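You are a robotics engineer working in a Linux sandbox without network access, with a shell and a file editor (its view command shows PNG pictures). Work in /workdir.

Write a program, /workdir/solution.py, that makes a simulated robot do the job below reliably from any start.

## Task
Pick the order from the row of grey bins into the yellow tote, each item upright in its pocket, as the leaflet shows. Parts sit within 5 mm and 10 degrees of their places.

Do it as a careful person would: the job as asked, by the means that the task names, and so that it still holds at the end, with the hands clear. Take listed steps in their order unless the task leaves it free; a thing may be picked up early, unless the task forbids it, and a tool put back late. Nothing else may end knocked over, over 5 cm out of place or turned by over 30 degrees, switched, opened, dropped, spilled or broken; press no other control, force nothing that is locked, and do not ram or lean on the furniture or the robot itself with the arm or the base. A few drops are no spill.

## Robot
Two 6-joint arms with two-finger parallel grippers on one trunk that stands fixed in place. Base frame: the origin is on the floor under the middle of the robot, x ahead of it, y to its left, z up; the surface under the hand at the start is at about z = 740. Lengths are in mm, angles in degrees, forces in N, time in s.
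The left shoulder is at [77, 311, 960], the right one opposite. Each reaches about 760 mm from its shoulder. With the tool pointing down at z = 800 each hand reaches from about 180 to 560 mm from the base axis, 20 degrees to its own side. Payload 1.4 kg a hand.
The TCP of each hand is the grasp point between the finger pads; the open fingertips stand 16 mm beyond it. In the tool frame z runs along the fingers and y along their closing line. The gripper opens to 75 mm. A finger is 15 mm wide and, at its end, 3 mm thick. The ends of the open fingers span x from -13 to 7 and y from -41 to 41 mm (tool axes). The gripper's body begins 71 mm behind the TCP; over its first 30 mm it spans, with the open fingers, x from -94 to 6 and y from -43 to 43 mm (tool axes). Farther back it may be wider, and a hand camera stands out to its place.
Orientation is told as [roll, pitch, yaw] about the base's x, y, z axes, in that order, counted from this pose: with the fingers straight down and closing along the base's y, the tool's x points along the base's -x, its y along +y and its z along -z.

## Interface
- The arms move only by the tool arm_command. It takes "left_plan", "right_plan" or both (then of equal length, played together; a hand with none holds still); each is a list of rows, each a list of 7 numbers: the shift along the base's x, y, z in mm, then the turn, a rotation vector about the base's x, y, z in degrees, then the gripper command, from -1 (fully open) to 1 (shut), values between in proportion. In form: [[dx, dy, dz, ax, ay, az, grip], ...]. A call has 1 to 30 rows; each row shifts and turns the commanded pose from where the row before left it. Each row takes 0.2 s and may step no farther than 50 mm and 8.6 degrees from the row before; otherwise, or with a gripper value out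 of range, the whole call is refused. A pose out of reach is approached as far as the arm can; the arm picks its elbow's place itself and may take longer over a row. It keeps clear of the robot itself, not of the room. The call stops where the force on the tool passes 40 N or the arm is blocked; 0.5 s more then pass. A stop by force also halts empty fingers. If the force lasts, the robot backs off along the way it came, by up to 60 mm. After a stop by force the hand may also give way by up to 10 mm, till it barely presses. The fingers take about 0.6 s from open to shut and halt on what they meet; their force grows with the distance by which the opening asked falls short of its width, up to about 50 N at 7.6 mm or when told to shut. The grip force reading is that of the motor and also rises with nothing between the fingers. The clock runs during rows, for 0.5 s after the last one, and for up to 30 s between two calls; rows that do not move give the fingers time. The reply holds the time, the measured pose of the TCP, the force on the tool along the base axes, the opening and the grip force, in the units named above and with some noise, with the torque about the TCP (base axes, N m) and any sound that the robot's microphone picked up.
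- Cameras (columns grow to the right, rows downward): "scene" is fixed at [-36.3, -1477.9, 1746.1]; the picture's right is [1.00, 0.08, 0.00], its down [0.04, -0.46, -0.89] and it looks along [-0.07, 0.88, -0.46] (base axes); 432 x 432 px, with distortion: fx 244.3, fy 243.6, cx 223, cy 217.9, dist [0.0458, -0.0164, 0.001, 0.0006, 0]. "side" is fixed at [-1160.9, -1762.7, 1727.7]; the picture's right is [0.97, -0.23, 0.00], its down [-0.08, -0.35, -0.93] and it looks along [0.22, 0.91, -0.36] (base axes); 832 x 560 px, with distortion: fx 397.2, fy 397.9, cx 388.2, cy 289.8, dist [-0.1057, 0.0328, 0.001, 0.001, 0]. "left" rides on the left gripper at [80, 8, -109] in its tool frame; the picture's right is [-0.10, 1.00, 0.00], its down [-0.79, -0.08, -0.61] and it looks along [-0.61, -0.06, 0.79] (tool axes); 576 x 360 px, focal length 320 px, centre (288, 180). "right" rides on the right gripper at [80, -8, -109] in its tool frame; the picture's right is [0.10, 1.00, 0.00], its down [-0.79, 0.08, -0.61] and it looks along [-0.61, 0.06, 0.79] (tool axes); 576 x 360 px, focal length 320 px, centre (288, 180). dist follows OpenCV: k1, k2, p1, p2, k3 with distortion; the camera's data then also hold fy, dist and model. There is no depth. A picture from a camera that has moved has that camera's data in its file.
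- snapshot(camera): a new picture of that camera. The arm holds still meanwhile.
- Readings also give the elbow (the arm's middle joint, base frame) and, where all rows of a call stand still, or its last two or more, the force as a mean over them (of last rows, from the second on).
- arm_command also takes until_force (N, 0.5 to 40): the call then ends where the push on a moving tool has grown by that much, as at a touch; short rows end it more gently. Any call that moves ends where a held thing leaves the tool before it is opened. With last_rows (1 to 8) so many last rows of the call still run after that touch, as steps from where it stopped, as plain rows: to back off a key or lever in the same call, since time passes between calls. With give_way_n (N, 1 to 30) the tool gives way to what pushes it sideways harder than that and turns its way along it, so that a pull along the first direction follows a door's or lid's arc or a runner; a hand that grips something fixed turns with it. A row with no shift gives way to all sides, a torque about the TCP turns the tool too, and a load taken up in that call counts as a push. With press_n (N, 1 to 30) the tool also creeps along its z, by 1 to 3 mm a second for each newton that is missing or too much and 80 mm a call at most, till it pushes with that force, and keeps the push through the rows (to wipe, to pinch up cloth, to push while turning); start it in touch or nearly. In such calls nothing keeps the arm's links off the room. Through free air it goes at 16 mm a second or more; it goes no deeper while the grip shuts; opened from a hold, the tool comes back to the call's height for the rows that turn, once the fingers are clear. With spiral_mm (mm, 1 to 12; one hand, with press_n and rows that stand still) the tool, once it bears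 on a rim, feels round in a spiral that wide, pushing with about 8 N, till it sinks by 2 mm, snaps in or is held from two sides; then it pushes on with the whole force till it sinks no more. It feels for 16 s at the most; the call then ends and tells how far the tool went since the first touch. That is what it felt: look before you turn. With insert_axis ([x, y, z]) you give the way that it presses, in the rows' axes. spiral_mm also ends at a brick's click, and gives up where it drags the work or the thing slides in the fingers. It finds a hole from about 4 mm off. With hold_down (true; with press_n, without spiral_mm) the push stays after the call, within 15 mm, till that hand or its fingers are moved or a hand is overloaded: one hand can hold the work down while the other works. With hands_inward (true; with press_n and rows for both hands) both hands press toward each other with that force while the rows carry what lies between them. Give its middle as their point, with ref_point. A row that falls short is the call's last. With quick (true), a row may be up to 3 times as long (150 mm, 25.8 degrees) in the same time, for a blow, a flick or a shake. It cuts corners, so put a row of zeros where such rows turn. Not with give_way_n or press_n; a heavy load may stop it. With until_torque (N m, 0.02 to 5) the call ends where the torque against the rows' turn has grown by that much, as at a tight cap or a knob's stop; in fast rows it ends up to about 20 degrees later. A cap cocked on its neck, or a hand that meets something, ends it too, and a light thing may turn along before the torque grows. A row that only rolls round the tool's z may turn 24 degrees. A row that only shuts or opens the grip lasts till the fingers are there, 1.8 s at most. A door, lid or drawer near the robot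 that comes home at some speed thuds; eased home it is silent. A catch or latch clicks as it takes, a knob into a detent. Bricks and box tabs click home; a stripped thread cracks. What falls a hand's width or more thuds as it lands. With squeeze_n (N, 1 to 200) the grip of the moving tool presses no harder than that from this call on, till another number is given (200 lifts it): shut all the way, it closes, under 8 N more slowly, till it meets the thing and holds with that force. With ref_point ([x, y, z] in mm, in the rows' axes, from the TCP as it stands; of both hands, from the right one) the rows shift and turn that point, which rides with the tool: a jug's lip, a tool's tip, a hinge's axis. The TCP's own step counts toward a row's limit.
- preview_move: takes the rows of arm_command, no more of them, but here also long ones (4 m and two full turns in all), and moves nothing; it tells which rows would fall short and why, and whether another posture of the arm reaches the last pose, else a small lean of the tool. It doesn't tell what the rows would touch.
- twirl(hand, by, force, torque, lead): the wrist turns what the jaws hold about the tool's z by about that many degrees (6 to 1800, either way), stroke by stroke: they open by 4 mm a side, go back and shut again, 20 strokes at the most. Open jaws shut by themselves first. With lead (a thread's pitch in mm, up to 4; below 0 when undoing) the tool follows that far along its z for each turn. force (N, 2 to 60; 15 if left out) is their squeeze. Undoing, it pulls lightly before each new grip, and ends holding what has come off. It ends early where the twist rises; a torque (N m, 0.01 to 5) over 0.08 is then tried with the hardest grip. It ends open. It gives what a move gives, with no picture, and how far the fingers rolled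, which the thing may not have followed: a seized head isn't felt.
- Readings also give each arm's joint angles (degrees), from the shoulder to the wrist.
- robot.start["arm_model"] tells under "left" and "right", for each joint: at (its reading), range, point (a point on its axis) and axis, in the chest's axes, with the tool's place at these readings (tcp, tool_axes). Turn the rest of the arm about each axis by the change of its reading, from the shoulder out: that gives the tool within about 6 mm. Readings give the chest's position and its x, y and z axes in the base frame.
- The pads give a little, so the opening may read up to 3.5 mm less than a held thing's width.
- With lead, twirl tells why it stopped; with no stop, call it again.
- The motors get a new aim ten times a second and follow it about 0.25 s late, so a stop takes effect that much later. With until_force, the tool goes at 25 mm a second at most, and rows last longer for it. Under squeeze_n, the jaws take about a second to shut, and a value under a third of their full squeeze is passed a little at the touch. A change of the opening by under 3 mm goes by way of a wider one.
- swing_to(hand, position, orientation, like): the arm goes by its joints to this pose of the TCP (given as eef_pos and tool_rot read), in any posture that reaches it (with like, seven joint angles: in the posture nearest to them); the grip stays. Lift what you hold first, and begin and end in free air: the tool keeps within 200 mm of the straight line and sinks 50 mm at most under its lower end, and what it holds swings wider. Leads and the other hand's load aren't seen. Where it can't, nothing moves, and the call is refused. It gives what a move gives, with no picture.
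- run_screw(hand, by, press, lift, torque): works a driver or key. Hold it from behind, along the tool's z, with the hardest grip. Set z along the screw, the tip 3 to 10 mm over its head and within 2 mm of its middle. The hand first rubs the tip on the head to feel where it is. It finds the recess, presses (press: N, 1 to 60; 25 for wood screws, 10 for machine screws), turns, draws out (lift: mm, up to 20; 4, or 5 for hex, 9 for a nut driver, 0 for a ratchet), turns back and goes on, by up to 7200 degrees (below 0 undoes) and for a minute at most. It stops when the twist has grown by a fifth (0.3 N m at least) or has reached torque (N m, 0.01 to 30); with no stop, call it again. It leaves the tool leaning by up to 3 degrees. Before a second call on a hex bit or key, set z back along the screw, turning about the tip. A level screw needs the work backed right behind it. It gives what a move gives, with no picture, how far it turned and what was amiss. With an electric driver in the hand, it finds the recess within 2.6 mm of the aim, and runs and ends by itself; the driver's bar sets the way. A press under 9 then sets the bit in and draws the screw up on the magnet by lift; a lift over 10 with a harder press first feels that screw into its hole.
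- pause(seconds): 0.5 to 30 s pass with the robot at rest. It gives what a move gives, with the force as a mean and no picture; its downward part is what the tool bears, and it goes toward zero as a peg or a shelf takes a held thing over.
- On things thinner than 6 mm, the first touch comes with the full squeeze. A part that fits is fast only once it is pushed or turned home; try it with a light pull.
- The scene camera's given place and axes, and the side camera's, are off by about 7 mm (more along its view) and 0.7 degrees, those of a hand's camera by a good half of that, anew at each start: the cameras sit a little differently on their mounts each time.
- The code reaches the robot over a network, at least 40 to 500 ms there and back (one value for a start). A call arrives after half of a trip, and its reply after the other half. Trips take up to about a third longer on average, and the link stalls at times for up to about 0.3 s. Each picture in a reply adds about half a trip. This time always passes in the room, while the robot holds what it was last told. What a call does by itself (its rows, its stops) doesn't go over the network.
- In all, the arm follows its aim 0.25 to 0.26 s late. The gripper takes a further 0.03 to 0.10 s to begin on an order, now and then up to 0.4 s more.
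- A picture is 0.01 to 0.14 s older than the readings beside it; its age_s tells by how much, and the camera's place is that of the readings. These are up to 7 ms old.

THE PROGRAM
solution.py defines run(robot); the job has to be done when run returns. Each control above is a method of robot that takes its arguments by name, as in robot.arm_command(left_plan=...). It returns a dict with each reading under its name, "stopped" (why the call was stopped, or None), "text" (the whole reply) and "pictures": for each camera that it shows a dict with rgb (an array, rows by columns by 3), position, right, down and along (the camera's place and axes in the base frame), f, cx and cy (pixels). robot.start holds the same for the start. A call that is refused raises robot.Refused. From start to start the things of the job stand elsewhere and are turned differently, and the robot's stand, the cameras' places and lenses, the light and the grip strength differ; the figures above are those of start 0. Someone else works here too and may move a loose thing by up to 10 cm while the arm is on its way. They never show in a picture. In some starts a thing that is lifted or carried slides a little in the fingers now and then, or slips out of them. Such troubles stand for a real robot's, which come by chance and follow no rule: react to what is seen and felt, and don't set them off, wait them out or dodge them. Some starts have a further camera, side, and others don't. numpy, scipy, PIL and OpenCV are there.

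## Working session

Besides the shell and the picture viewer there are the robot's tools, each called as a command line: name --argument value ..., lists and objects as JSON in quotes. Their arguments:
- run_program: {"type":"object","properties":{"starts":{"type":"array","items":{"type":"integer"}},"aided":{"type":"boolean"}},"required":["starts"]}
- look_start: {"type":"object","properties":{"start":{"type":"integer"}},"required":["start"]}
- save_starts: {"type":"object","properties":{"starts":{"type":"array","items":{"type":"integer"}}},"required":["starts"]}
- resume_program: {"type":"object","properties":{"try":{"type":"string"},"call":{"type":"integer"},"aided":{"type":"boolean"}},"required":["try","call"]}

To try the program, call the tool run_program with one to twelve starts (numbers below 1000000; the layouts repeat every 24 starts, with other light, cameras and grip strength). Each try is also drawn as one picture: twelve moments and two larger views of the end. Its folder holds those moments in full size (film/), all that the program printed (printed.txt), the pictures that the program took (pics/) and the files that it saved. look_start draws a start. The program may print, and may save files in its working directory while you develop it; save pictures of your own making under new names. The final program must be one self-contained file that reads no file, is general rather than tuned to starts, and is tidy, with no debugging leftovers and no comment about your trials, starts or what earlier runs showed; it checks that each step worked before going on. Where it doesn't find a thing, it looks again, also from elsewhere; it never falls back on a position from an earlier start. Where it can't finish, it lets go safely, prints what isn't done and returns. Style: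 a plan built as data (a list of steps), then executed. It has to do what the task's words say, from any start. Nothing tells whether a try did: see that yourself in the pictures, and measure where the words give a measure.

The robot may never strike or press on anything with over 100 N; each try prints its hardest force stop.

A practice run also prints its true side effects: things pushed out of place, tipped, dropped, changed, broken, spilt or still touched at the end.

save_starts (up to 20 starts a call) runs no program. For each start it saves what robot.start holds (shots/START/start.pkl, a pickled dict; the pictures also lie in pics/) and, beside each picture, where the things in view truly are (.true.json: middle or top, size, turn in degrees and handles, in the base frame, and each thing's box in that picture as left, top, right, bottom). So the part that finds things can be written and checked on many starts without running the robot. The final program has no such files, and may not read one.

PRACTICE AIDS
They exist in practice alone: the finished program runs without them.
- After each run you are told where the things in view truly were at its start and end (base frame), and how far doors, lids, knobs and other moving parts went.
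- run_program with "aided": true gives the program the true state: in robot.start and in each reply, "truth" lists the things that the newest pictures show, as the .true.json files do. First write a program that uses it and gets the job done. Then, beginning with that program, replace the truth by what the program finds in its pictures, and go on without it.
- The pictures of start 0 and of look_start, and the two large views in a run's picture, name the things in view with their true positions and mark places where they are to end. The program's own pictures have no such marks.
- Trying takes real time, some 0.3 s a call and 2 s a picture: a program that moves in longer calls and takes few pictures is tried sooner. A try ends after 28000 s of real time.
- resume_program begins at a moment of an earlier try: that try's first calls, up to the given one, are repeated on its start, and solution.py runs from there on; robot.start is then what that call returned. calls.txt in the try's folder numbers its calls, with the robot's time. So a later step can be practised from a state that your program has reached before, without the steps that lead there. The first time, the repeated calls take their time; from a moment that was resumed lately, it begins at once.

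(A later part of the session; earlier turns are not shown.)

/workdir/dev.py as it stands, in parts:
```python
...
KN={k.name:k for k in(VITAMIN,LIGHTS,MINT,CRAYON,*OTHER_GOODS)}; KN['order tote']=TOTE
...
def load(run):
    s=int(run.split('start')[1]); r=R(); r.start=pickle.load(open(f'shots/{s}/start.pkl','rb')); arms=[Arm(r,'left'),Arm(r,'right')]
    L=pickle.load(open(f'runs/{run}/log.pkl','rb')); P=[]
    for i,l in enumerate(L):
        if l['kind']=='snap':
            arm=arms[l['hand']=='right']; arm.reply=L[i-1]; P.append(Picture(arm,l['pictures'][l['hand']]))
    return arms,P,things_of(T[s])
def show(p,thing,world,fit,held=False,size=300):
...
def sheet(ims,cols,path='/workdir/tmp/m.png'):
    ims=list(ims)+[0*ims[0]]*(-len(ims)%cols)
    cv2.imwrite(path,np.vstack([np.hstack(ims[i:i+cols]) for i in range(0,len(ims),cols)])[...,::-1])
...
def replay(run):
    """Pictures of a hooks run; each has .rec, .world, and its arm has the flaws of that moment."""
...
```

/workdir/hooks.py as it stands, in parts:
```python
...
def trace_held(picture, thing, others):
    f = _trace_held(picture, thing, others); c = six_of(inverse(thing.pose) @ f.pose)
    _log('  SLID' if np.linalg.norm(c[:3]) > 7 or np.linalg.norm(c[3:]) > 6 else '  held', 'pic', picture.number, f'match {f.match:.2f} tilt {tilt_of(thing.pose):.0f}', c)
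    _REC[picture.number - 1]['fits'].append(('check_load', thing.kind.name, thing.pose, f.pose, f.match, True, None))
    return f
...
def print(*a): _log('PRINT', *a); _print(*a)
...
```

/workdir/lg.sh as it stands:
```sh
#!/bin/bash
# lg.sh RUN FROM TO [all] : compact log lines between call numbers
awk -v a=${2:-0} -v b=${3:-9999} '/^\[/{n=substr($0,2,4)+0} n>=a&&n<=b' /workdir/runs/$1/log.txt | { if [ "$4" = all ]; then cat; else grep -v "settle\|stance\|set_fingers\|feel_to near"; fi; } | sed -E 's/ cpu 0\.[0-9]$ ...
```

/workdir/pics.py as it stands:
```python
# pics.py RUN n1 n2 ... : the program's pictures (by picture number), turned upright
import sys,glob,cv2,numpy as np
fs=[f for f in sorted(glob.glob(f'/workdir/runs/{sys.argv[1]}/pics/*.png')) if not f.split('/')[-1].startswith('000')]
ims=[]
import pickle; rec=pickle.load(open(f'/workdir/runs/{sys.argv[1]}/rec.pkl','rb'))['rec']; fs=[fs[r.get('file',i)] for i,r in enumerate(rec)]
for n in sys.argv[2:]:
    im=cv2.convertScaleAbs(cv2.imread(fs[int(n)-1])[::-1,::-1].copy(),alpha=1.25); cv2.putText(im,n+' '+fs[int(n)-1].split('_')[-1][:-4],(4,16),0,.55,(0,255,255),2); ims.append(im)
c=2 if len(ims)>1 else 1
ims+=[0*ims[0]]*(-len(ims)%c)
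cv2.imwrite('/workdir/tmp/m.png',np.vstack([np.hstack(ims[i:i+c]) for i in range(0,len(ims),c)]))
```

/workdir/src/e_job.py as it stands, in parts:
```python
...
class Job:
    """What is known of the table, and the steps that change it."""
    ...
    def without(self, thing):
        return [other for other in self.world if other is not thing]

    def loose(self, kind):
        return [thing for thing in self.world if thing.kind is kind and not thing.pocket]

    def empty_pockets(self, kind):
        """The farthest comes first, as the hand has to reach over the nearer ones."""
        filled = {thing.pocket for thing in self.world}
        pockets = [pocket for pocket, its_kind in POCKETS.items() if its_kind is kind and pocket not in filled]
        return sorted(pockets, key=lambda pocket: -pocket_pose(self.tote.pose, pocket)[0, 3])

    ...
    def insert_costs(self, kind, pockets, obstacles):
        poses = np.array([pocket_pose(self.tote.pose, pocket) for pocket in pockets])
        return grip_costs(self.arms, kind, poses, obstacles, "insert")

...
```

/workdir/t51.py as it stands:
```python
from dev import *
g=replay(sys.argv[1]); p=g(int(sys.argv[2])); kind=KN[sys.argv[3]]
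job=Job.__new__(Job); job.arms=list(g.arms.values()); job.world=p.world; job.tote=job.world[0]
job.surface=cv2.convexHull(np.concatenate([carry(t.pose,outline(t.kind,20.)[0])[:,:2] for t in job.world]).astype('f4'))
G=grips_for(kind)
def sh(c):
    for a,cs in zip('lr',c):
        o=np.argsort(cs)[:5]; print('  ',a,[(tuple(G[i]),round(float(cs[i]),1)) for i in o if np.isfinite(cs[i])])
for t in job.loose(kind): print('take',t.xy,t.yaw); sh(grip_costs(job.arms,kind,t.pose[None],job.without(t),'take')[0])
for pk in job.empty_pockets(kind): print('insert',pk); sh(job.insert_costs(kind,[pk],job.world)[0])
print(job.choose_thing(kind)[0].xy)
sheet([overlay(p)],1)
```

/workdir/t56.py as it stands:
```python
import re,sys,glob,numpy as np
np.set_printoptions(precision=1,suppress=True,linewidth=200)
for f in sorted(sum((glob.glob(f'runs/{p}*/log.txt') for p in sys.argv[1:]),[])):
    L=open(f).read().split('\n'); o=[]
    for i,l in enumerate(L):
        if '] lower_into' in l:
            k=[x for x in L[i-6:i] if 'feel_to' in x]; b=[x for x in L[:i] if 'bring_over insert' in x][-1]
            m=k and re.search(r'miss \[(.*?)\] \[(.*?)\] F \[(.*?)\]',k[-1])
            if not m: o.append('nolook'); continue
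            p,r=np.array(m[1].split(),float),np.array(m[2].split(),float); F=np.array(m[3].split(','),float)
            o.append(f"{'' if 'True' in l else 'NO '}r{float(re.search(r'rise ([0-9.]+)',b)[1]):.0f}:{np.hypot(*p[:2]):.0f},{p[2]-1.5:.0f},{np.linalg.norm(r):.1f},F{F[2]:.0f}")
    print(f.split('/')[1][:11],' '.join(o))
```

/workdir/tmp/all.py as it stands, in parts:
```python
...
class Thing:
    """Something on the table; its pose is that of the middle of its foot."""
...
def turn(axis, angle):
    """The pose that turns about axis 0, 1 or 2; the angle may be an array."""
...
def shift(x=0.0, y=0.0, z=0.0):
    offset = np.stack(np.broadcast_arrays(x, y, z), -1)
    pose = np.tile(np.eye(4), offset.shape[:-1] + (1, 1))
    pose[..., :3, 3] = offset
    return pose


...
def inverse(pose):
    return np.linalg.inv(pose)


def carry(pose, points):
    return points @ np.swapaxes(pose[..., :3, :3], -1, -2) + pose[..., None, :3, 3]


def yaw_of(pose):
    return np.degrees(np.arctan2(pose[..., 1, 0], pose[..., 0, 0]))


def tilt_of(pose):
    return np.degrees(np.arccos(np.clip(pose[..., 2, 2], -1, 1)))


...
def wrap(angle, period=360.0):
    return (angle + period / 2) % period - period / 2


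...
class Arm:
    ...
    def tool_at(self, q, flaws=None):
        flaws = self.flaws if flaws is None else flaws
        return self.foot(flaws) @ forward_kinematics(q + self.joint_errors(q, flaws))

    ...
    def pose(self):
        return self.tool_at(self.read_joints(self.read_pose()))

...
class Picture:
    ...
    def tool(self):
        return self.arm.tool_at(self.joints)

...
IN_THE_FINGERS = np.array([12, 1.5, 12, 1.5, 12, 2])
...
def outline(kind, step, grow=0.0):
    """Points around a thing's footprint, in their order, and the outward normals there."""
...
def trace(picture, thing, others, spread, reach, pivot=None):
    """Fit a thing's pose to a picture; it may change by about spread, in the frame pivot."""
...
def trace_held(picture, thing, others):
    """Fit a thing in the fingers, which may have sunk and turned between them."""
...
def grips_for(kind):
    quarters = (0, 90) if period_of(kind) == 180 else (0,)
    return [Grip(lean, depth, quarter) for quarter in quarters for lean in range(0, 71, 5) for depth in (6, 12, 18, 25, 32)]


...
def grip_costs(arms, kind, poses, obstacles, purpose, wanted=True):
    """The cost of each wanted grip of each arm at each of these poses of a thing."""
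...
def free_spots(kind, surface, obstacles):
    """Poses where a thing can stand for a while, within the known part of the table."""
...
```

```bash
cd /workdir
python3 judge.py 022 | cut -c1-150 | grep -v "Not done"; python3 t56.py 022
```

```text
== 022_start1 [582   971] end cpu 105.712320 in 10 asides 3 shots 2 short 8 stops 6
   [323   554] insert False cpu 1.3
   [511   864] insert False cpu 1.1
   moved: pic 21 call 99  order tote [643.0, 143.0, 762.0] -89.0 tilt 0
   moved: pic 22 call 115  mint tin [395.0, 55.0, 787.0] -103.0 tilt 0
   moved: pic 22 call 115  mint tin [464.0, 50.0, 787.0] -47.0 tilt 0
   moved: pic 25 call 124  third pick bin [425.0, 12.0, 772.0] -94.0 tilt 0
   moved: pic 25 call 124  liquorice tin [387.0, -30.0, 787.0] -141.0 tilt 0
   moved: pic 35 call 176  order tote [628.0, 143.0, 762.0] -88.0 tilt 0
   moved: pic 62 call 337  fairy light box [592.0, 502.0, 785.0] -77.0 tilt 0
   moved: pic 82 call 465  mint tin [417.0, 50.0, 787.0] -5.0 tilt 0
   moved: pic 92 call 525  crayon box [542.0, -173.0, 786.0] 106.0 tilt 0
== 022_start5 [495   772] end cpu 89.3788485 in 10 asides 1 shots 9 short 8 stops 2
   [339   552] PRINT put mint tin 3 into its pocket: the mint tin slipped out of the fingers
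   moved: pic 46 call 231  fairy light box [372.0, 153.0, 789.0] 150.0 tilt 0
   moved: pic 64 call 343  mint tin [407.0, -57.0, 787.0] -52.0 tilt 0
== 022_start12 [759  1262] end cpu 219.967979 in 7 asides 0 shots 5 short 9 stops 5
   [290   543] PRINT put mint tin 1 into its pocket: the mint tin slipped out of the fingers
   [424   766] PRINT put mint tin 3 into its pocket: the mint tin slipped out of the fingers
   [509   874] PRINT put mint tin 3 into its pocket: no mint tin is to be seen
   [591   999] PRINT put mint tin 3 into its pocket: no mint tin is to be seen
   [676  1121] PRINT put mint tin 3 into its pocket: no mint tin is to be seen
   [758  1242] PRINT put mint tin 3 into its pocket: no mint tin is to be seen
   moved: pic 21 call 104  order tote [627.0, 0.0, 762.0] -86.0 tilt 0
   moved: pic 50 call 294  mint tin [473.0, -163.0, 787.0] -146.0 tilt 0
   moved: pic 78 call 427  mint tin [425.0, -127.0, 766.0] 64.0 tilt 90
== 022_start26 [407   657] end cpu 68.5612056 in 10 asides 0 shots 4 short 6 stops 3
== 022_start31 [495   923] end cpu 94.4797174 in 10 asides 2 shots 2 short 15 stops 9
   [291   558] PRINT put mint tin 2 into its pocket: the left arm did not arrive (it fell short)
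   moved: pic 60 call 305  mint tin [537.0, 437.0, 783.0] -98.0 tilt 0
   moved: pic 92 call 467  crayon box [395.0, 30.0, 790.0] 46.0 tilt 0
== 022_start33 [358   523] end cpu 127.151526 in 3 asides 0 shots 5 short 2 stops 0
   [178   268] PRINT put fairy light box 1 into its pocket: there is no way to bring the fairy light box into its pocket
   [222   331] PRINT put fairy light box 1 into its pocket: there is no way to bring the fairy light box into its pocket
   [266   392] PRINT put fairy light box 1 into its pocket: there is no way to bring the fairy light box into its pocket
   [311   454] PRINT put fairy light box 1 into its pocket: there is no way to bring the fairy light box into its pocket
   [357   518] PRINT put fairy light box 1 into its pocket: there is no way to bring the fairy light box into its pocket
== 022_start35 [456   779] end cpu 89.8052063 in 10 asides 0 shots 2 short 7 stops 8
   [ 92   149] PRINT put vitamin jar 1 into its pocket: the vitamin jar slipped out of the fingers
== 022_start38 [493   833] end cpu 88.6734339 in 10 asides 1 shots 2 short 11 stops 4
   [364   611] PRINT put crayon box 1 into its pocket: the right arm did not arrive (it fell short)
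   moved: pic 73 call 390  crayon box [344.0, 254.0, 790.0] 15.0 tilt 0
022_start1 r0:0,1,0.1,F1 r0:2,-2,0.4,F3 r0:1,0,0.1,F1 r0:0,-1,0.2,F2 r0:2,-1,0.2,F2 r0:1,-2,0.2,F1 r0:1,0,0.2,F1 r0:1,-2,0.0,F0 r0:3,-1,0.5,F1 r0:4,0,0.7,F-0
022_start12 r0:1,-0,0.4,F0 r0:2,-1,0.4,F1 r0:0,-2,0.3,F2 r0:2,-0,0.4,F1 r0:3,-0,0.9,F1 r0:2,1,0.9,F2 r0:5,1,1.5,F2
022_start26 r0:1,-1,0.2,F0 r0:2,-1,0.3,F1 r0:0,-1,0.0,F2 r0:1,-1,0.1,F0 r0:2,-0,0.3,F1 r0:1,-0,0.5,F1 r0:1,-1,0.0,F1 r0:1,0,0.0,F1 r0:0,-1,0.2,F0 r0:0,3,0.1,F1
022_start31 r0:1,-1,0.1,F1 r0:1,-0,0.2,F0 r0:1,-2,0.0,F2 r0:1,-0,0.1,F2 r0:1,-0,0.3,F2 r0:1,-1,0.3,F0 NO r0:15,13,4.3,F7 r0:0,-1,0.0,F2 r0:1,-2,0.1,F-0 r0:1,-0,0.5,F1 r0:1,-0,0.3,F-0
022_start33 r0:2,1,0.8,F2 r0:2,-0,0.2,F1 r0:1,-1,0.1,F2
022_start35 r0:2,-1,0.3,F4 r0:1,-1,0.4,F5 r0:1,0,0.2,F0 r0:1,-0,0.2,F3 r0:2,-2,0.0,F1 r0:0,-1,0.4,F1 r0:2,-2,0.4,F1 r0:0,-2,0.0,F1 r0:1,-1,0.2,F1 r0:0,-2,0.2,F0
022_start38 r0:1,-1,0.1,F1 r0:0,-1,0.1,F4 r0:1,-1,0.3,F1 r0:1,-1,0.4,F1 r0:1,-1,0.1,F2 r0:1,2,0.1,F1 r0:0,-2,0.0,F1 r0:1,-2,0.6,F0 NO r0:12,14,4.1,F9 r0:1,1,0.1,F1 r0:1,0,0.2,F2
022_start5 r0:2,-2,0.2,F0 r0:1,-1,0.2,F0 r0:1,-1,0.1,F3 r0:0,-2,0.2,F1 r0:1,-2,0.1,F1 r0:1,-1,0.4,F3 r0:5,2,1.3,F1 r0:0,-1,0.1,F1 r0:1,-2,0.0,F1 r0:1,-1,0.1,F1
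```

```bash
cd /workdir && for s in 5 12 35; do grep -B9 "slipped out" runs/022_start$s/log.txt | sed -E 's/  +/ /g' | cut -c1-130 | grep -v "settle\|stance\|trace aim"; echo; done
```

```text
[329 531] refresh min(406,-58,9|0.90) loose 3 cpu 0.4
[329 531] choose_grip (-2, -1) left Grip(lean=30, depth=25, quarter=0) True cpu 0.6
[336 547] feel_to near l miss [ 0.3 -0.5 1.4] [ 0.1 -0. -0.1] F [0.4, 0.4, 1.4] q [-46. 51. 72. 41. 18. -40.] cpu 0.0
[338 550] set_fingers l 0.0 43.1 27.3 cpu 0.0
[339 552] reply stopped in row 8 (left hand): the held thing left the tool; the commanded pose is now the measured one
[339 552] PRINT put mint tin 3 into its pocket: the mint tin slipped out of the fingers

[284 534] feel_to near l miss [-2.6 1.5 0.7] [ 0.3 -0. -0. ] F [0.4, -0.8, 1.9] q [-57. 61. 64. 8. 40. -34.] cpu 0.0
[289 541] set_fingers l 0.0 42.8 26.7 cpu 0.0
[290 543] reply stopped in row 8 (left hand): the held thing left the tool; the commanded pose is now the measured one
[290 543] PRINT put mint tin 1 into its pocket: the mint tin slipped out of the fingers
--
[418 757] feel_to SHORT 5 l miss [ 1.8 -0.8 4.9] [ 0.2 -0.1 -0.2] F [0.3, -0.1, 2.4] q [-51. 46. 79. 35. 13. -39.] cpu 0.0
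[423 764] set_fingers l 0.0 42.8 29.2 cpu 0.0
[424 766] reply stopped in row 7 (left hand): the held thing left the tool; the commanded pose is now the measured one
[424 766] PRINT put mint tin 3 into its pocket: the mint tin slipped out of the fingers

[ 80 129] refresh vit(568,270,9|1.05) loose 10 cpu 0.6
[ 80 129] choose_grip (-2, 1) left Grip(lean=45, depth=18, quarter=0) True cpu 0.2
[ 88 142] feel_to near l miss [-1.6 -0.6 2. ] [ 0.1 -0. 0.1] F [-0.9, 0.5, 1.7] q [ 2. 43. 94. 10. -28. 37.] cpu 0.0
[ 91 146] set_fingers l 0.0 42.8 26.1 cpu 0.0
[ 92 149] reply stopped in row 5 (left hand): the held thing left the tool; the commanded pose is now the measured one
[ 92 149] PRINT put vitamin jar 1 into its pocket: the vitamin jar slipped out of the fingers
```

```bash
cd /workdir && ls runs/022_start12 && sed -n '288,291p;422,425p' runs/022_start12/calls.txt | cut -c1-420; W=200 ./lg.sh 022_start12 405 425 all | cut -c1-200; python3 pics.py 022_start12 75 76 78 79 80 81
```

```text
calls.txt
film
film.png
log.txt
pics
printed.txt
rec.pkl
solution.py
288 538.8 s arm_command
289 541.1 s arm_command
290 543.4 s arm_command
291 545.0 s arm_command
422 761.5 s arm_command
423 763.7 s arm_command
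424 766.1 s arm_command
425 770.5 s arm_command
[405 735] refresh min(383,-75,1|0.79) loose 3
[405 735] choose_grip (-2, -1) left Grip(lean=25, depth=25, quarter=0) True
[405 735] stance take cost 0.5 open 66.0 rise 0.0 [382.9 -75.2 805.] hd -9 lean 25 clear [10.2] room 48.4
[410 746] trace aim_at pic 76 mint ti match 0.76 n 79 change [5.5 -0. -1.6 0. 0.1 -1.1] at [388.4 -75.1 742.4]
[414 752] settle l miss [-2.8 1.1 -3.1] [-0.4 0.6 0.4] F [0.0, 0.8, -1.6] q [-51. 43. 74. 44. 13. -40.]
[416 752] trace aim_at pic 77 mint ti match 0.75 n 80 change [0.3 -0.9 0. 0.1 0. -0.7] at [388.6 -76. 742.4]
[417 754] settle l miss [0.4 -0.3 0.1] [0.1 0. -0.3] F [3.0, -3.5, -0.9] q [-51. 43. 74. 43. 13. -39.]
[418 757] feel_to SHORT 5 l miss [1.8 -0.8 4.9] [0.2 -0.1 -0.2] F [0.3, -0.1, 2.4] q [-51. 46. 79. 35. 13. -39.]
[422 762] settle l miss [0.2 -0. 1.1] [0.2 -0.2 0.] F [2.4, -3.3, -1.1] q [-51. 46. 80. 34. 13. -39.]
[423 764] set_fingers l 0.0 42.8 29.2
[424 766] reply stopped in row 7 (left hand): the held thing left the tool; the commanded pose is now the measured one
[424 766] PRINT put mint tin 3 into its pocket: the mint tin slipped out of the fingers
```

View /workdir/tmp/m.png

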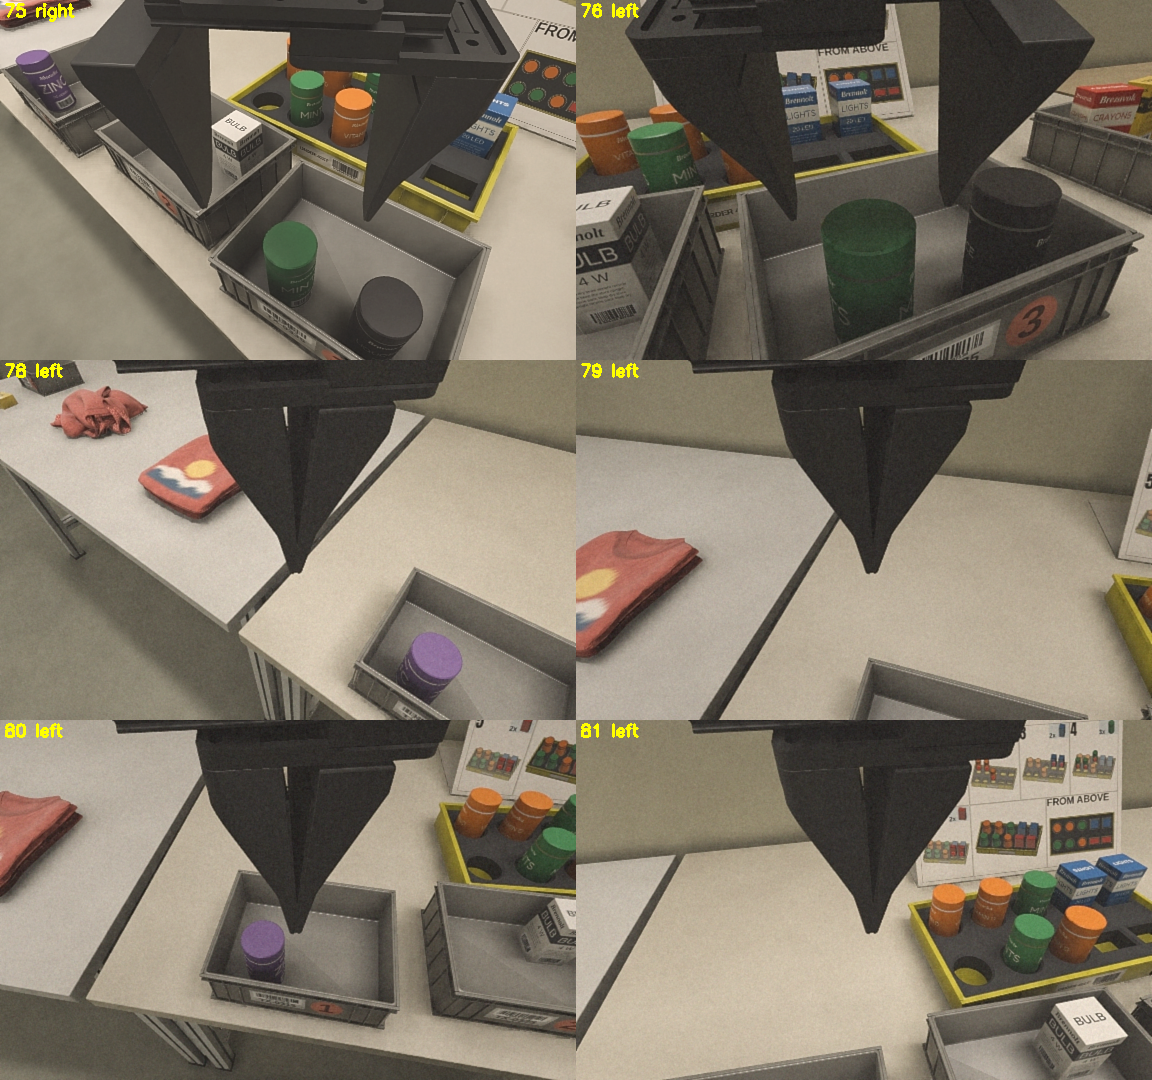

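```bash
cd /workdir && python3 pics.py 022_start12 83 86 88 89 && python3 - <<'EOF'
import pickle
d=pickle.load(open('/workdir/runs/022_start12/rec.pkl','rb'))
print([t for t in d['rec'][85]['truth'] if t['name']=='mint tin' and t['tilt']>10])
EOF
```

```text
[{'name': 'mint tin', 'centre': [425.0, -127.0, 766.0], 'size': [44.0, 44.0, 86.0], 'yaw': 64.0, 'tilt': 90, 'foot_top_z': [741.0, 791.0]}]
```

View /workdir/tmp/m.png

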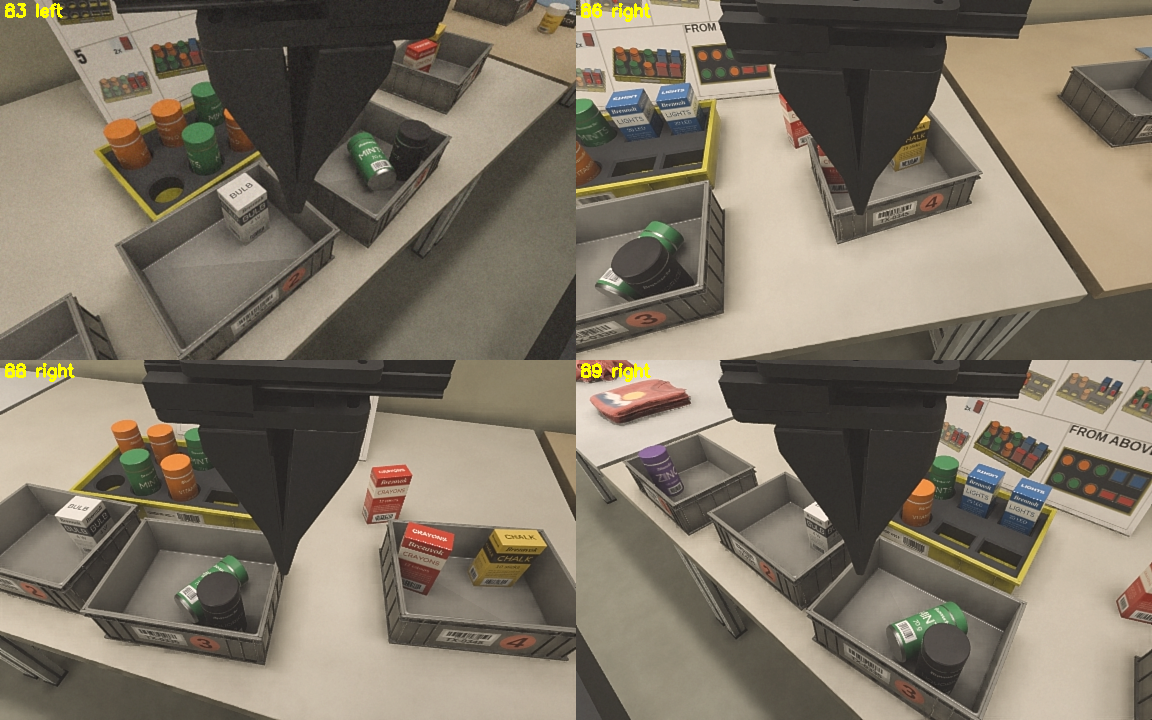

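```bash
cd /workdir
W=190 ./lg.sh 022_start33 160 179 | tail -5; python3 t51.py 022_start33 36 "fairy light box" | cut -c1-200; echo; W=170 ./lg.sh 022_start31 272 292 all | grep -v "held\|set_f"; echo;  W=170 ./lg.sh 022_start38 345 365 all | grep -v "held\|set_f"
```

```text
[175 265] trace find_tote pic 35 tote match 1.00 n 298 change [0.7 -0.2 -0.3 -0.1 0. -0.1] at [630.4 110.1 739.7]
[175 265] trace sits_right pic 35 vitamin match 0.95 n 81 change [-1.9 -0.1 -1.3 -0.4 0.3 -0.1] at [587.3 110.7 744.6]
[175 265] fill ========= fairy light box
[178 268] refresh fai(578,367,45|0.93) loose 7
[178 268] PRINT put fairy light box 1 into its pocket: there is no way to bring the fairy light box into its pocket
take [576.1 368.6] 44.75701840379939
   l [((20, 32, 0), 0.3), ((25, 32, 0), 0.3), ((20, 25, 0), 0.4), ((30, 32, 0), 0.4), ((25, 25, 0), 0.4)]
   r []
take [375.5 289.4] 53.60356808085931
   l [((25, 12, 0), 1.8), ((30, 12, 0), 1.8), ((35, 12, 0), 1.9), ((35, 18, 0), 1.9), ((20, 12, 0), 1.9)]
   r []
insert (2, 1)
   l [((65, 6, 0), 8.5), ((65, 12, 0), 8.6), ((65, 18, 0), 10.1), ((70, 6, 0), 10.3)]
   r [((60, 12, 0), 3.8), ((55, 6, 0), 4.3), ((55, 12, 0), 4.4), ((55, 25, 0), 4.8), ((60, 18, 0), 4.8)]
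insert (1, 1)
   l [((55, 6, 0), 4.4), ((55, 12, 0), 5.2), ((60, 12, 0), 6.7), ((55, 18, 0), 6.7), ((65, 6, 0), 7.5)]
   r [((65, 6, 0), 9.7), ((70, 6, 0), 10.6), ((65, 12, 0), 10.7), ((65, 18, 0), 12.3)]
[576.1 368.6]

[275 529] feel_to near l miss [-1.5 0.6 -0.3] [0.1 0.2 -0.1] F [0.4, 0.2, 1.2] q [-14. 51. 65. 31. 1. -5.]
[277 529] SLID pic 55 match 0.60 tilt 0 [2.6 1.1 -5.9 0.8 7.9 -1.1]
[282 544] feel_to SHORT 4 l miss [-0.1 0.6 4.3] [0.2 -0. 0.2] F [-0.3, 0.2, -0.7] q [-11. 43. 81. 16. -14. 12.]
[284 544] bring_over insert cost 0.2 open 53.0 rise 0.0 [598.1 166.3 811.3] hd -27 lean 42 clear [14.9] room 55.1 cpu 5.9
[284 544] trace lower_into pic 57 tote match 1.00 n 101 change [-0.5 0.2 -0.5 0. -0. -0.1] at [651.4 93.5 739.5]
[288 552] settle l miss [-1.3 -0.4 -2.7] [-0.2 0.3 -0.3] F [-0.2, 0.3, -2.2] q [-11. 44. 83. 14. -13. 11.]
[289 554] feel_to SHORT 5 l miss [1.2 -0.2 4.7] [0. -0.4 -0.1] F [1.5, 0.1, 1.4] q [-11. 45. 84. 11. -14. 12.]
[290 556] feel_to SHORT 21 l miss [13.6 -7.3 14.6] [0.3 -4.2 0.8] F [0.1, -1.0, 7.4] q [-11. 47. 85. 3. -15. 11.]
[290 556] lower_into False
[291 558] PRINT put mint tin 2 into its pocket: the left arm did not arrive (it fell short)

[345 570] trace aim_at pic 65 crayon match 0.83 n 57 change [0.1 0. 0.1 -0. -0.2 0.3] at [344.6 -257. 744.1]
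[345 570] settle r miss [0.4 -0.3 -1.] [-0. 0.1 -0.1] F [-2.7, 0.7, 0.0] q [-9. -2. 145. 12. 43. -54.]
[346 573] feel_to near r miss [-0.5 -0.1 1.7] [-0.2 0.2 -0.1] F [0.9, -0.9, 1.7] q [-9. 6. 149. 0. 43. -55.]
[348 575] settle r miss [-0.4 0.5 -0.3] [0. -0.1 0.3] F [-1.4, 0.4, 0.7] q [-9. 6. 150. -1. 43. -54.]
[354 590] feel_to near r miss [-2.3 0.7 2.] [-0.1 -0. 0.1] F [0.8, -0.3, 1.6] q [29. 65. 40. 45. 41. -47.]
[356 590] bring_over insert cost 1.4 open 37.0 rise 0.0 [542.2 63.5 819.1] hd 86 lean 50 clear [14.6] room 15.7
[356 590] trace lower_into pic 67 tote match 0.67 n 30 change [-1.8 -1.4 3.8 0. 0.3 0.4] at [587.7 132.8 743.5]
[360 595] settle r miss [0.5 -0.3 -0.9] [0.1 0.3 0.2] F [-3.3, -1.3, -0.6] q [29. 66. 40. 44. 41. -47.]
[361 597] feel_to SHORT 8 r miss [0.3 1. 7.6] [-0.2 -0.7 -0.4] F [2.3, 1.3, 5.6] q [29. 66. 43. 41. 41. -47.]
[362 599] feel_to SHORT 20 r miss [1.1 12.4 15.2] [-0.7 -3.8 -1.3] F [-3.6, 0.6, 9.3] q [29. 67. 46. 34. 44. -46.]
[362 599] lower_into False
[364 611] PRINT put crayon box 1 into its pocket: the right arm did not arrive (it fell short)
```

```bash
cd /workdir && cat > t57.py <<'EOF'
from dev import *
g=replay(sys.argv[1]); p=g(int(sys.argv[2])); kind=KN[sys.argv[3]]
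job=Job.__new__(Job); job.arms=list(g.arms.values()); job.world=p.world; job.tote=job.world[0]
job.surface=cv2.convexHull(np.concatenate([carry(t.pose,outline(t.kind,20.)[0])[:,:2] for t in job.world]).astype('f4'))
G=grips_for(kind); pk=job.empty_pockets(kind)[0]
for th in job.loose(kind):
    oth=job.without(th); ins=job.insert_costs(kind,[pk],oth)[0]; spots=free_spots(kind,job.surface,oth)
    on=grip_costs(job.arms,kind,spots,oth,'take',np.isfinite(ins))+ins
    tk=grip_costs(job.arms,kind,th.pose[None],oth,'take')[0]
    print(th.xy,len(spots),'direct',(tk+ins).min())
    for a in (0,1):
        c=on[:,a].min(1); o=np.argsort(c)[:4]; print('  ','lr'[a],[(spots[i][:2,3].tolist(),round(yaw_of(spots[i])),tuple(G[on[i,a].argmin()]),round(c[i],1)) for i in o if np.isfinite(c[i])])
EOF
python3 t57.py 022_start33 36 "fairy light box"
cat > t58.py <<'EOF'
# believed load vs truth for pictures with a load
from dev import *
run=sys.argv[1]; g=replay(run)
for n in map(int,sys.argv[2:]):
    p=g(n); k,h=p.rec['hold']; kind=KN[k]; pose=p.tool@inverse(h); m=(pose@shift(z=kind.height/2))[:3,3]
    t=min((t for t in p.rec['truth'] if t['name']==k),key=lambda t:np.linalg.norm(t['centre']-m))
    f=[f for f in p.rec['fits'] if f[0]=='check_load'][-1]
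    print(n,'believed-truth',m-t['centre'],'tilt',round(float(tilt_of(pose)),1),t['tilt'],'| fit-truth',(f[3]@shift(z=kind.height/2))[:3,3]-t['centre'],round(float(tilt_of(f[3])),1),round(f[4],2),'yaw',round(wrap(yaw_of(pose)-t['yaw'],90),1))
EOF
python3 t58.py 022_start31 54 55 56 57; python3 t58.py 022_start38 66 67 68; grep -h "SLID" runs/022*/log.txt | sed -E 's/  +/ /g'
```

```text
[576.1 368.6] 126 direct inf
   l [([570.0, 430.0], 0, (65, 12, 0), np.float64(10.3)), ([445.0, 455.0], 30, (65, 12, 0), np.float64(10.4)), ([420.0, 455.0], 30, (65, 12, 0), np.float64(10.5)), ([595.0, 355.0], 0, (65, 12, 0), np.float64(10.6))]
   r [([545.0, -220.0], 15, (60, 12, 0), np.float64(5.8)), ([545.0, -245.0], 15, (60, 12, 0), np.float64(6.2)), ([545.0, -245.0], 0, (55, 12, 0), np.float64(6.5)), ([620.0, -145.0], 0, (60, 12, 0), np.float64(6.7))]
[375.5 289.4] 78 direct 12.13134817981212
   l [([445.0, 455.0], 30, (65, 12, 0), np.float64(10.4)), ([420.0, 455.0], 30, (65, 12, 0), np.float64(10.5)), ([520.0, 330.0], 30, (65, 12, 0), np.float64(10.8)), ([420.0, 455.0], 45, (65, 12, 0), np.float64(10.8))]
   r [([545.0, -220.0], 15, (60, 12, 0), np.float64(5.8)), ([395.0, 255.0], 0, (60, 12, 0), np.float64(6.0)), ([395.0, 255.0], 30, (60, 12, 0), np.float64(6.1)), ([395.0, 255.0], 75, (60, 12, 0), np.float64(6.2))]
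54 believed-truth [ 1.  -0.5 -2.2] tilt 0.2 1 | fit-truth [ 0.3 -0.1 -0.2] 1.8 0.63 yaw 22.5
55 believed-truth [ 1.2 -0.1 -1. ] tilt 0.3 1 | fit-truth [ 9.7 -1.1 -7.4] 8.1 0.6 yaw 23.0
56 believed-truth [ 9.7 -3.4 -4.8] tilt 1.0 6 | fit-truth [10.1 -4.7 -4.9] 0.9 0.62 yaw 21.9
57 believed-truth [10.6 -3.  -5.5] tilt 0.2 7 | fit-truth [10.6 -2.9 -5.6] 0.3 0.61 yaw 21.8
66 believed-truth [-2.9  2.9 -0.1] tilt 4.4 5 | fit-truth [-2.9  6.4  1.9] 5.5 0.93 yaw -0.2
67 believed-truth [-2.6  5.   0.3] tilt 0.2 0 | fit-truth [-2.6  6.2  1. ] 0.4 0.91 yaw -0.3
68 believed-truth [12.6 -3.6 -5.4] tilt 0.6 20 | fit-truth [ 4.6 -0.9  1.3] 19.0 0.69 yaw 0.6
[323 554] SLID pic 59 match 0.78 tilt 3 [ 12.1 -0.1 -16.8 -0.6 -9.4 1.2]
[511 864] SLID pic 89 match 0.78 tilt 3 [ 0.2 10.6 -6.6 7. -0.3 -0.6]
[277 529] SLID pic 55 match 0.60 tilt 0 [ 2.6 1.1 -5.9 0.8 7.9 -1.1]
[295 562] SLID pic 58 match 0.28 tilt 1 [ 6.7 4.8 -3.6 1.8 3.2 0. ]
[298 569] SLID pic 59 match 0.34 tilt 0 [-10.2 2.8 -3.6 0.8 11.9 -0.2]
[369 623] SLID pic 68 match 0.69 tilt 1 [-23.2 1.3 9.1 0.8 18.8 -0.6]
[375 633] SLID pic 70 match 0.72 tilt 0 [ 1.3 -0. -37.1 -0.2 -0.2 0.4]
[307 495] SLID pic 58 match 0.71 tilt 2 [ 5.5 1. -6.8 1.2 6.6 -0.8]
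[475 750] SLID pic 91 match 0.83 tilt 0 [ 0.1 4.2 -5.7 3.8 -0.2 0.1]
```

```bash
cd /workdir && cat > t59.py <<'EOF'
# hold error statistics in the heading frame: prior (from grasp) and fit
from dev import *
rows=[]
for run in sorted(sum((glob.glob(f'runs/{p}_*') for p in sys.argv[1:]),[])):
    run=run[5:]; g=replay(run); prev=None; h0=None
    for r in g.d['rec']:
        if not r['hold']: prev=None; continue
        k,h=r['hold']; kind=KN[k]; a=g.arms[r['arm']]; tool=a.tool_at(r['joints'])
        if prev is None: h0=h; slid=False
        prev=1
        fs=[f for f in r['fits'] if f[0]=='check_load']
        if not fs or not r['truth']: continue
        f=fs[-1]; mid=lambda P:(P@shift(z=kind.height/2))[:3,3]
        pose=tool@inverse(h0); t=min((t for t in r['truth'] if t['name']==k),key=lambda t:np.linalg.norm(t['centre']-mid(pose)),default=None)
        if t is None: continue
        F=turn(2,yaw_of(tool@turn(1,180)))[:3,:3]
        e0=(mid(pose)-t['centre'])@F; e1=(mid(f[3])-t['centre'])@F
        if np.linalg.norm(e0)>40: continue
        rows.append((run,r['n'],k,e0,e1,f[4],180-tilt_of(tool),tool[2,3],abs(tilt_of(pose)-t['tilt']),abs(tilt_of(f[3])-t['tilt'])))
pickle.dump(rows,open('tmp/holds.pkl','wb'))
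for k in ('vitamin jar','fairy light box','mint tin','crayon box'):
    R_=[r for r in rows if r[2]==k and np.linalg.norm(r[3])<8 and r[7]<900]; e0=np.array([r[3] for r in R_]); e1=np.array([r[4] for r in R_])
    print(k,len(R_),'prior',e0.mean(0),e0.std(0),'fit',e1.mean(0),e1.std(0),'match',np.quantile([r[5] for r in R_],[.1,.5]).round(2).tolist(),'tilt',np.mean([r[8:] for r in R_],0))
print('fit bad or prior bad:')
for r in rows:
    if np.linalg.norm(r[3])>=7 or np.linalg.norm(r[4])>7: print(r[0][4:],r[1],r[2][:5],r[3],r[4],f'm{r[5]:.2f} lean {r[6]:.0f} z{r[7]:.0f} tilterr {r[8]:.0f} {r[9]:.0f}')
EOF
python3 t59.py 021 022
```

```text
vitamin jar 33 prior [ 2.  -1.2 -0.9] [2.5 1.8 0.9] fit [ 2.9 -1.2 -0.7] [2.3 1.8 1.2] match [0.62, 0.73] tilt [0.3 0.8]
fairy light box 18 prior [ 1.9 -0.6 -1.1] [1.8 1.8 1.5] fit [ 3.7 -0.5 -1.2] [2.3 1.9 1.6] match [0.75, 0.86] tilt [0.4 1. ]
mint tin 28 prior [ 1.9 -0.1 -1.1] [3.2 1.7 1.2] fit [ 4.7 -0.  -2. ] [3.8 1.7 2.9] match [0.48, 0.66] tilt [0.8 1.9]
crayon box 20 prior [ 1.8  0.6 -0.6] [3.3 1.7 2.4] fit [ 4.1  0.8 -1.3] [2.2 1.7 1.4] match [0.81, 0.87] tilt [0.7 0.7]
fit bad or prior bad:
start17 75 mint  [ 1.1 -2.7 -0.9] [ 6.  -3.1 -2. ] m0.71 lean 42 z855 tilterr 0 1
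start5 23 vitam [22.7 -5.6  2.7] [22.9 -5.5  2.5] m0.75 lean 51 z945 tilterr 0 1
start5 24 vitam [17.8 -6.3 -0.8] [17.8 -6.2 -1.2] m0.74 lean 50 z850 tilterr 0 1
start5 28 vitam [21.  -7.9  8.6] [23.1 -7.7  1.6] m0.77 lean 43 z943 tilterr 0 0
start5 29 vitam [18.9 -8.   7.2] [21.2 -7.8  0.2] m0.74 lean 44 z941 tilterr 0 0
start5 30 vitam [18.  -6.8  5.7] [18.  -6.5 -0.8] m0.77 lean 40 z863 tilterr 0 0
start5 34 vitam [19.9  0.7  2.3] [20.   1.1  0.8] m0.77 lean 47 z944 tilterr 1 1
start5 35 vitam [17.5  0.3  0. ] [17.3  0.6 -1.5] m0.77 lean 45 z862 tilterr 0 0
start5 40 fairy [14.3 -8.8  0.3] [14.6 -8.5  0.4] m0.72 lean 37 z939 tilterr 0 1
start5 41 fairy [ 13.8 -11.1  -0.6] [ 14.  -10.8  -0.3] m0.77 lean 34 z858 tilterr 0 1
start5 48 fairy [15.4  3.9 -0.1] [16.1  4.  -0.6] m0.84 lean 20 z941 tilterr 0 1
start5 49 fairy [14.8  2.5 -0.9] [15.4  2.5 -1.3] m0.86 lean 20 z851 tilterr 1 1
start5 52 fairy [ 10.5 -10.2  -0.8] [ 12.6 -10.3   0.4] m0.89 lean 50 z947 tilterr 0 1
start5 53 fairy [ 9.9 -9.5 -1.7] [12.5 -9.5 -0.7] m0.98 lean 49 z859 tilterr 0 1
start5 57 mint  [16.3 -9.4  0.7] [15.3 -9.4  0.6] m0.78 lean 51 z946 tilterr 0 0
start5 58 mint  [15.6 -9.1 -0.9] [14.  -9.1 -0.3] m0.82 lean 51 z865 tilterr 1 1
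start5 62 mint  [18.6  4.6  2.9] [30.8  4.3 -5.1] m0.63 lean 37 z946 tilterr 0 3
start5 63 mint  [14.5 -2.5  2. ] [26.  -3.6 -4.4] m0.57 lean 42 z938 tilterr 0 6
start5 64 mint  [13.3 -2.9 -0.4] [25.  -4.3 -7.3] m0.56 lean 42 z860 tilterr 0 7
start5 68 mint  [20.6  7.7  0.5] [22.1  7.7 -0.9] m0.68 lean 28 z943 tilterr 1 1
start5 69 mint  [17.7  6.3 -2.7] [17.3  6.5 -2.7] m0.76 lean 25 z854 tilterr 1 0
start5 73 crayo [ 8.2 -8.5 -1.2] [12.4 -8.3 -2.2] m0.87 lean 20 z943 tilterr 0 0
start5 74 crayo [ 7.4 -9.5 -2.1] [11.6 -9.3 -3.2] m0.81 lean 20 z855 tilterr 0 0
start5 78 crayo [-9.5 -9.   2. ] [-6.1 -9.2 -1.7] m0.76 lean 32 z944 tilterr 0 0
start5 79 crayo [-10.3 -12.5   1.9] [ -6.1 -11.8  -1.3] m0.83 lean 30 z855 tilterr 0 2
start8 49 fairy [-1.4 -5.  -3.9] [-1.5 -5.2 -4.8] m0.80 lean 0 z848 tilterr 0 1
start8 52 fairy [-6.9 -1.1 -3. ] [-1.  -0.8 -0.1] m0.91 lean 68 z947 tilterr 1 2
start8 53 fairy [-7.9  1.1 -3. ] [-1.7  1.2 -0. ] m0.94 lean 66 z869 tilterr 0 0
start1 59 fairy [-0.3  3.9 14.7] [ 5.2  3.7 -2.5] m0.78 lean 53 z943 tilterr 10 1
start1 60 fairy [ 3.  -0.  17.1] [ 4.2  0.8 -0.7] m0.82 lean 41 z936 tilterr 9 0
start1 61 fairy [ 3.5 -1.  16.2] [ 4.2 -0.1 -1.5] m0.71 lean 41 z884 tilterr 9 1
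start1 81 mint  [ 6.   2.7 -4.1] [2.9 2.7 0.6] m0.48 lean 40 z847 tilterr 0 2
start1 84 mint  [ 4.   1.9 -1.3] [ 8.6  1.9 -3.3] m0.57 lean 27 z944 tilterr 0 0
start1 91 crayo [0.7 3.5 8.9] [ 5.   3.6 -2. ] m0.78 lean 34 z860 tilterr 3 1
start12 34 vitam [ 5.9 -1.1 -1.3] [ 7.9 -1.7 -1.4] m0.56 lean 43 z944 tilterr 0 2
start12 39 fairy [7.7 2.7 1.2] [10.1  2.9  2.3] m0.87 lean 54 z947 tilterr 1 1
start12 40 fairy [ 8.8  1.8 -0.7] [12.9  2.1  0.3] m0.89 lean 50 z873 tilterr 1 0
start12 44 fairy [8.2 4.7 0.8] [10.4  5.   3.6] m0.96 lean 59 z941 tilterr 0 2
start12 45 fairy [ 6.   0.3 -2.7] [ 8.   0.3 -0.2] m0.88 lean 58 z872 tilterr 0 2
start12 66 mint  [ 8.3  0.4 -0.7] [6.5 0.1 1. ] m0.71 lean 59 z943 tilterr 0 0
start12 67 mint  [ 8.6  3.7 -1.1] [13.6  3.8  1. ] m0.55 lean 60 z866 tilterr 1 0
start12 72 mint  [ 4.4  0.2 -0.2] [11.6 -0.4 -4.7] m0.62 lean 35 z941 tilterr 0 5
start12 73 mint  [ 3.1  1.6 -0.3] [10.5  0.6 -4.8] m0.62 lean 37 z854 tilterr 0 1
start26 61 mint  [8.1 2.5 1.1] [5.8 2.6 1.4] m0.71 lean 48 z947 tilterr 0 0
start26 62 mint  [ 7.7  2.6 -0.2] [ 5.7  3.  -0.1] m0.55 lean 45 z851 tilterr 1 1
start26 72 crayo [7.7 0.1 2.6] [8.8 0.2 1.8] m0.87 lean 52 z944 tilterr 0 0
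start26 73 crayo [7.  0.6 1.7] [8.  0.9 1.1] m0.88 lean 52 z853 tilterr 1 0
start31 55 mint  [ 1.6 -0.  -2.1] [ 9.8  0.5 -7.4] m0.60 lean 34 z850 tilterr 0 7
start31 56 mint  [ 1.4  1.1 -0.5] [11.2  0.4 -4.9] m0.62 lean 41 z938 tilterr 0 5
start31 57 mint  [ 1.5  2.4 -1.3] [10.8  2.3 -5.6] m0.61 lean 42 z860 tilterr 0 7
start31 58 mint  [ 7.4 -0.9 -0.3] [25.8  2.3 -8.6] m0.28 lean 41 z941 tilterr 14 15
start31 59 mint  [ 7.8 -1.4 -0.9] [15.8  0.8 -9.8] m0.34 lean 42 z853 tilterr 13 8
start31 94 crayo [ 3.2  2.7 -1.7] [ 7.2  2.5 -3.5] m0.88 lean 46 z945 tilterr 0 2
start33 23 vitam [ 3.   1.1 -2.8] [ 8.4  0.4 -3.1] m0.65 lean 43 z947 tilterr 0 2
start33 24 vitam [ 3.  -0.3 -3.1] [ 8.2 -1.4 -3.6] m0.65 lean 42 z854 tilterr 0 0
start33 28 vitam [ 3.3 -0.8 -0.4] [ 7.1 -1.4 -2.5] m0.66 lean 42 z945 tilterr 1 0
start33 29 vitam [ 3.6 -0.7 -0.8] [ 8.1 -1.9 -3.1] m0.65 lean 41 z852 tilterr 0 1
start35 69 mint  [ 6.6  2.  -2.1] [3.1 2.2 0.4] m0.44 lean 57 z943 tilterr 1 2
start35 70 mint  [ 6.8  1.5 -1.3] [ 5.6  2.  -0.1] m0.46 lean 55 z851 tilterr 1 1
start35 74 mint  [ 1.1  1.9 -1.5] [ 6.6  2.2 -3.9] m0.68 lean 47 z948 tilterr 1 1
start35 80 crayo [ 4.  -0.4 -3.9] [ 7.   1.3 -3.1] m0.92 lean 37 z852 tilterr 1 2
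start38 60 mint  [ 7.2 -1.6  0.1] [ 7.5 -1.5  2.8] m0.68 lean 59 z941 tilterr 1 1
start38 66 crayo [ 3.   2.9 -0.1] [6.4 2.8 1.9] m0.93 lean 53 z943 tilterr 1 0
start38 68 crayo [10.6 -0.4 -6.6] [4.7 0.3 1.3] m0.69 lean 49 z944 tilterr 19 1
start38 69 crayo [12.7 -0.8 -4.5] [ 4.5 -0.1  1.1] m0.58 lean 68 z941 tilterr 18 0
start38 70 crayo [13.6 -1.3 -3.8] [  6.6  -0.3 -35.4] m0.72 lean 69 z858 tilterr 19 1
start38 71 crayo [12.8 -1.7 -2.7] [  4.   -0.8 -35.2] m0.67 lean 68 z943 tilterr 17 1
start38 72 crayo [12.6 -0.5 -4.3] [  4.6   0.6 -36.6] m0.72 lean 69 z898 tilterr 18 0
start38 88 crayo [ 7.5 -2.3 -1. ] [ 7.3 -2.4 -1.4] m0.75 lean 33 z944 tilterr 0 0
start38 89 crayo [ 7.5 -1.8 -0.9] [ 7.7 -2.1 -1. ] m0.63 lean 31 z852 tilterr 1 1
start5 23 vitam [ 9.2 -2.   3. ] [ 9.8 -1.6  2. ] m0.80 lean 51 z945 tilterr 0 0
start5 28 vitam [ 9.  -1.8  3.1] [12.6 -2.4 -1.5] m0.67 lean 43 z945 tilterr 1 1
start5 33 vitam [ 9.  -1.6  3.6] [ 7.5 -1.4  2.1] m0.75 lean 46 z944 tilterr 0 1
start5 39 fairy [ 2.9  2.2 -0.1] [ 6.1  2.6 -2.8] m0.78 lean 41 z941 tilterr 0 2
start5 40 fairy [ 2.3  2.2 -1.1] [ 6.2  2.4 -3.9] m0.79 lean 43 z858 tilterr 0 0
start5 58 mint  [8.2 3.4 2.3] [18.8  3.6 -4.5] m0.71 lean 37 z944 tilterr 1 2
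start5 59 mint  [ 2.1 -2.1  0.4] [13.2 -2.2 -5.7] m0.64 lean 40 z937 tilterr 0 5
start5 60 mint  [ 0.1 -1.8 -1.3] [11.1 -1.6 -7.2] m0.68 lean 42 z858 tilterr 0 7
start5 79 mint  [ 5.  -0.7  1. ] [ 7.6 -0.5 -0.4] m0.72 lean 27 z943 tilterr 1 0
```

```bash
cd /workdir && cat > t60.py <<'EOF'
from dev import *
ims=[]
for a in sys.argv[1:]:
    run,n=a.split(':'); g=replay(run); p=g(int(n)); k,h=p.rec['hold']; kind=KN[k]
    m=int(n)
    while g.d['rec'][m-2]['hold']: m-=1
    h=g.d['rec'][m-1]['hold'][1]
    th=Thing(kind,p.tool@inverse(h)); f=trace_held(p,th,p.world)
    f0=trace(p,th,p.world,IN_THE_FINGERS/100,0.1,p.tool)
    ims+=[show(p,th,p.world,f0,True,280),show(p,th,p.world,f,True,280)]
sheet(ims,4)
EOF
python3 t60.py 022_start31:55 022_start5:60 022_start12:72 022_start38:70
```

```text
(no output)
```

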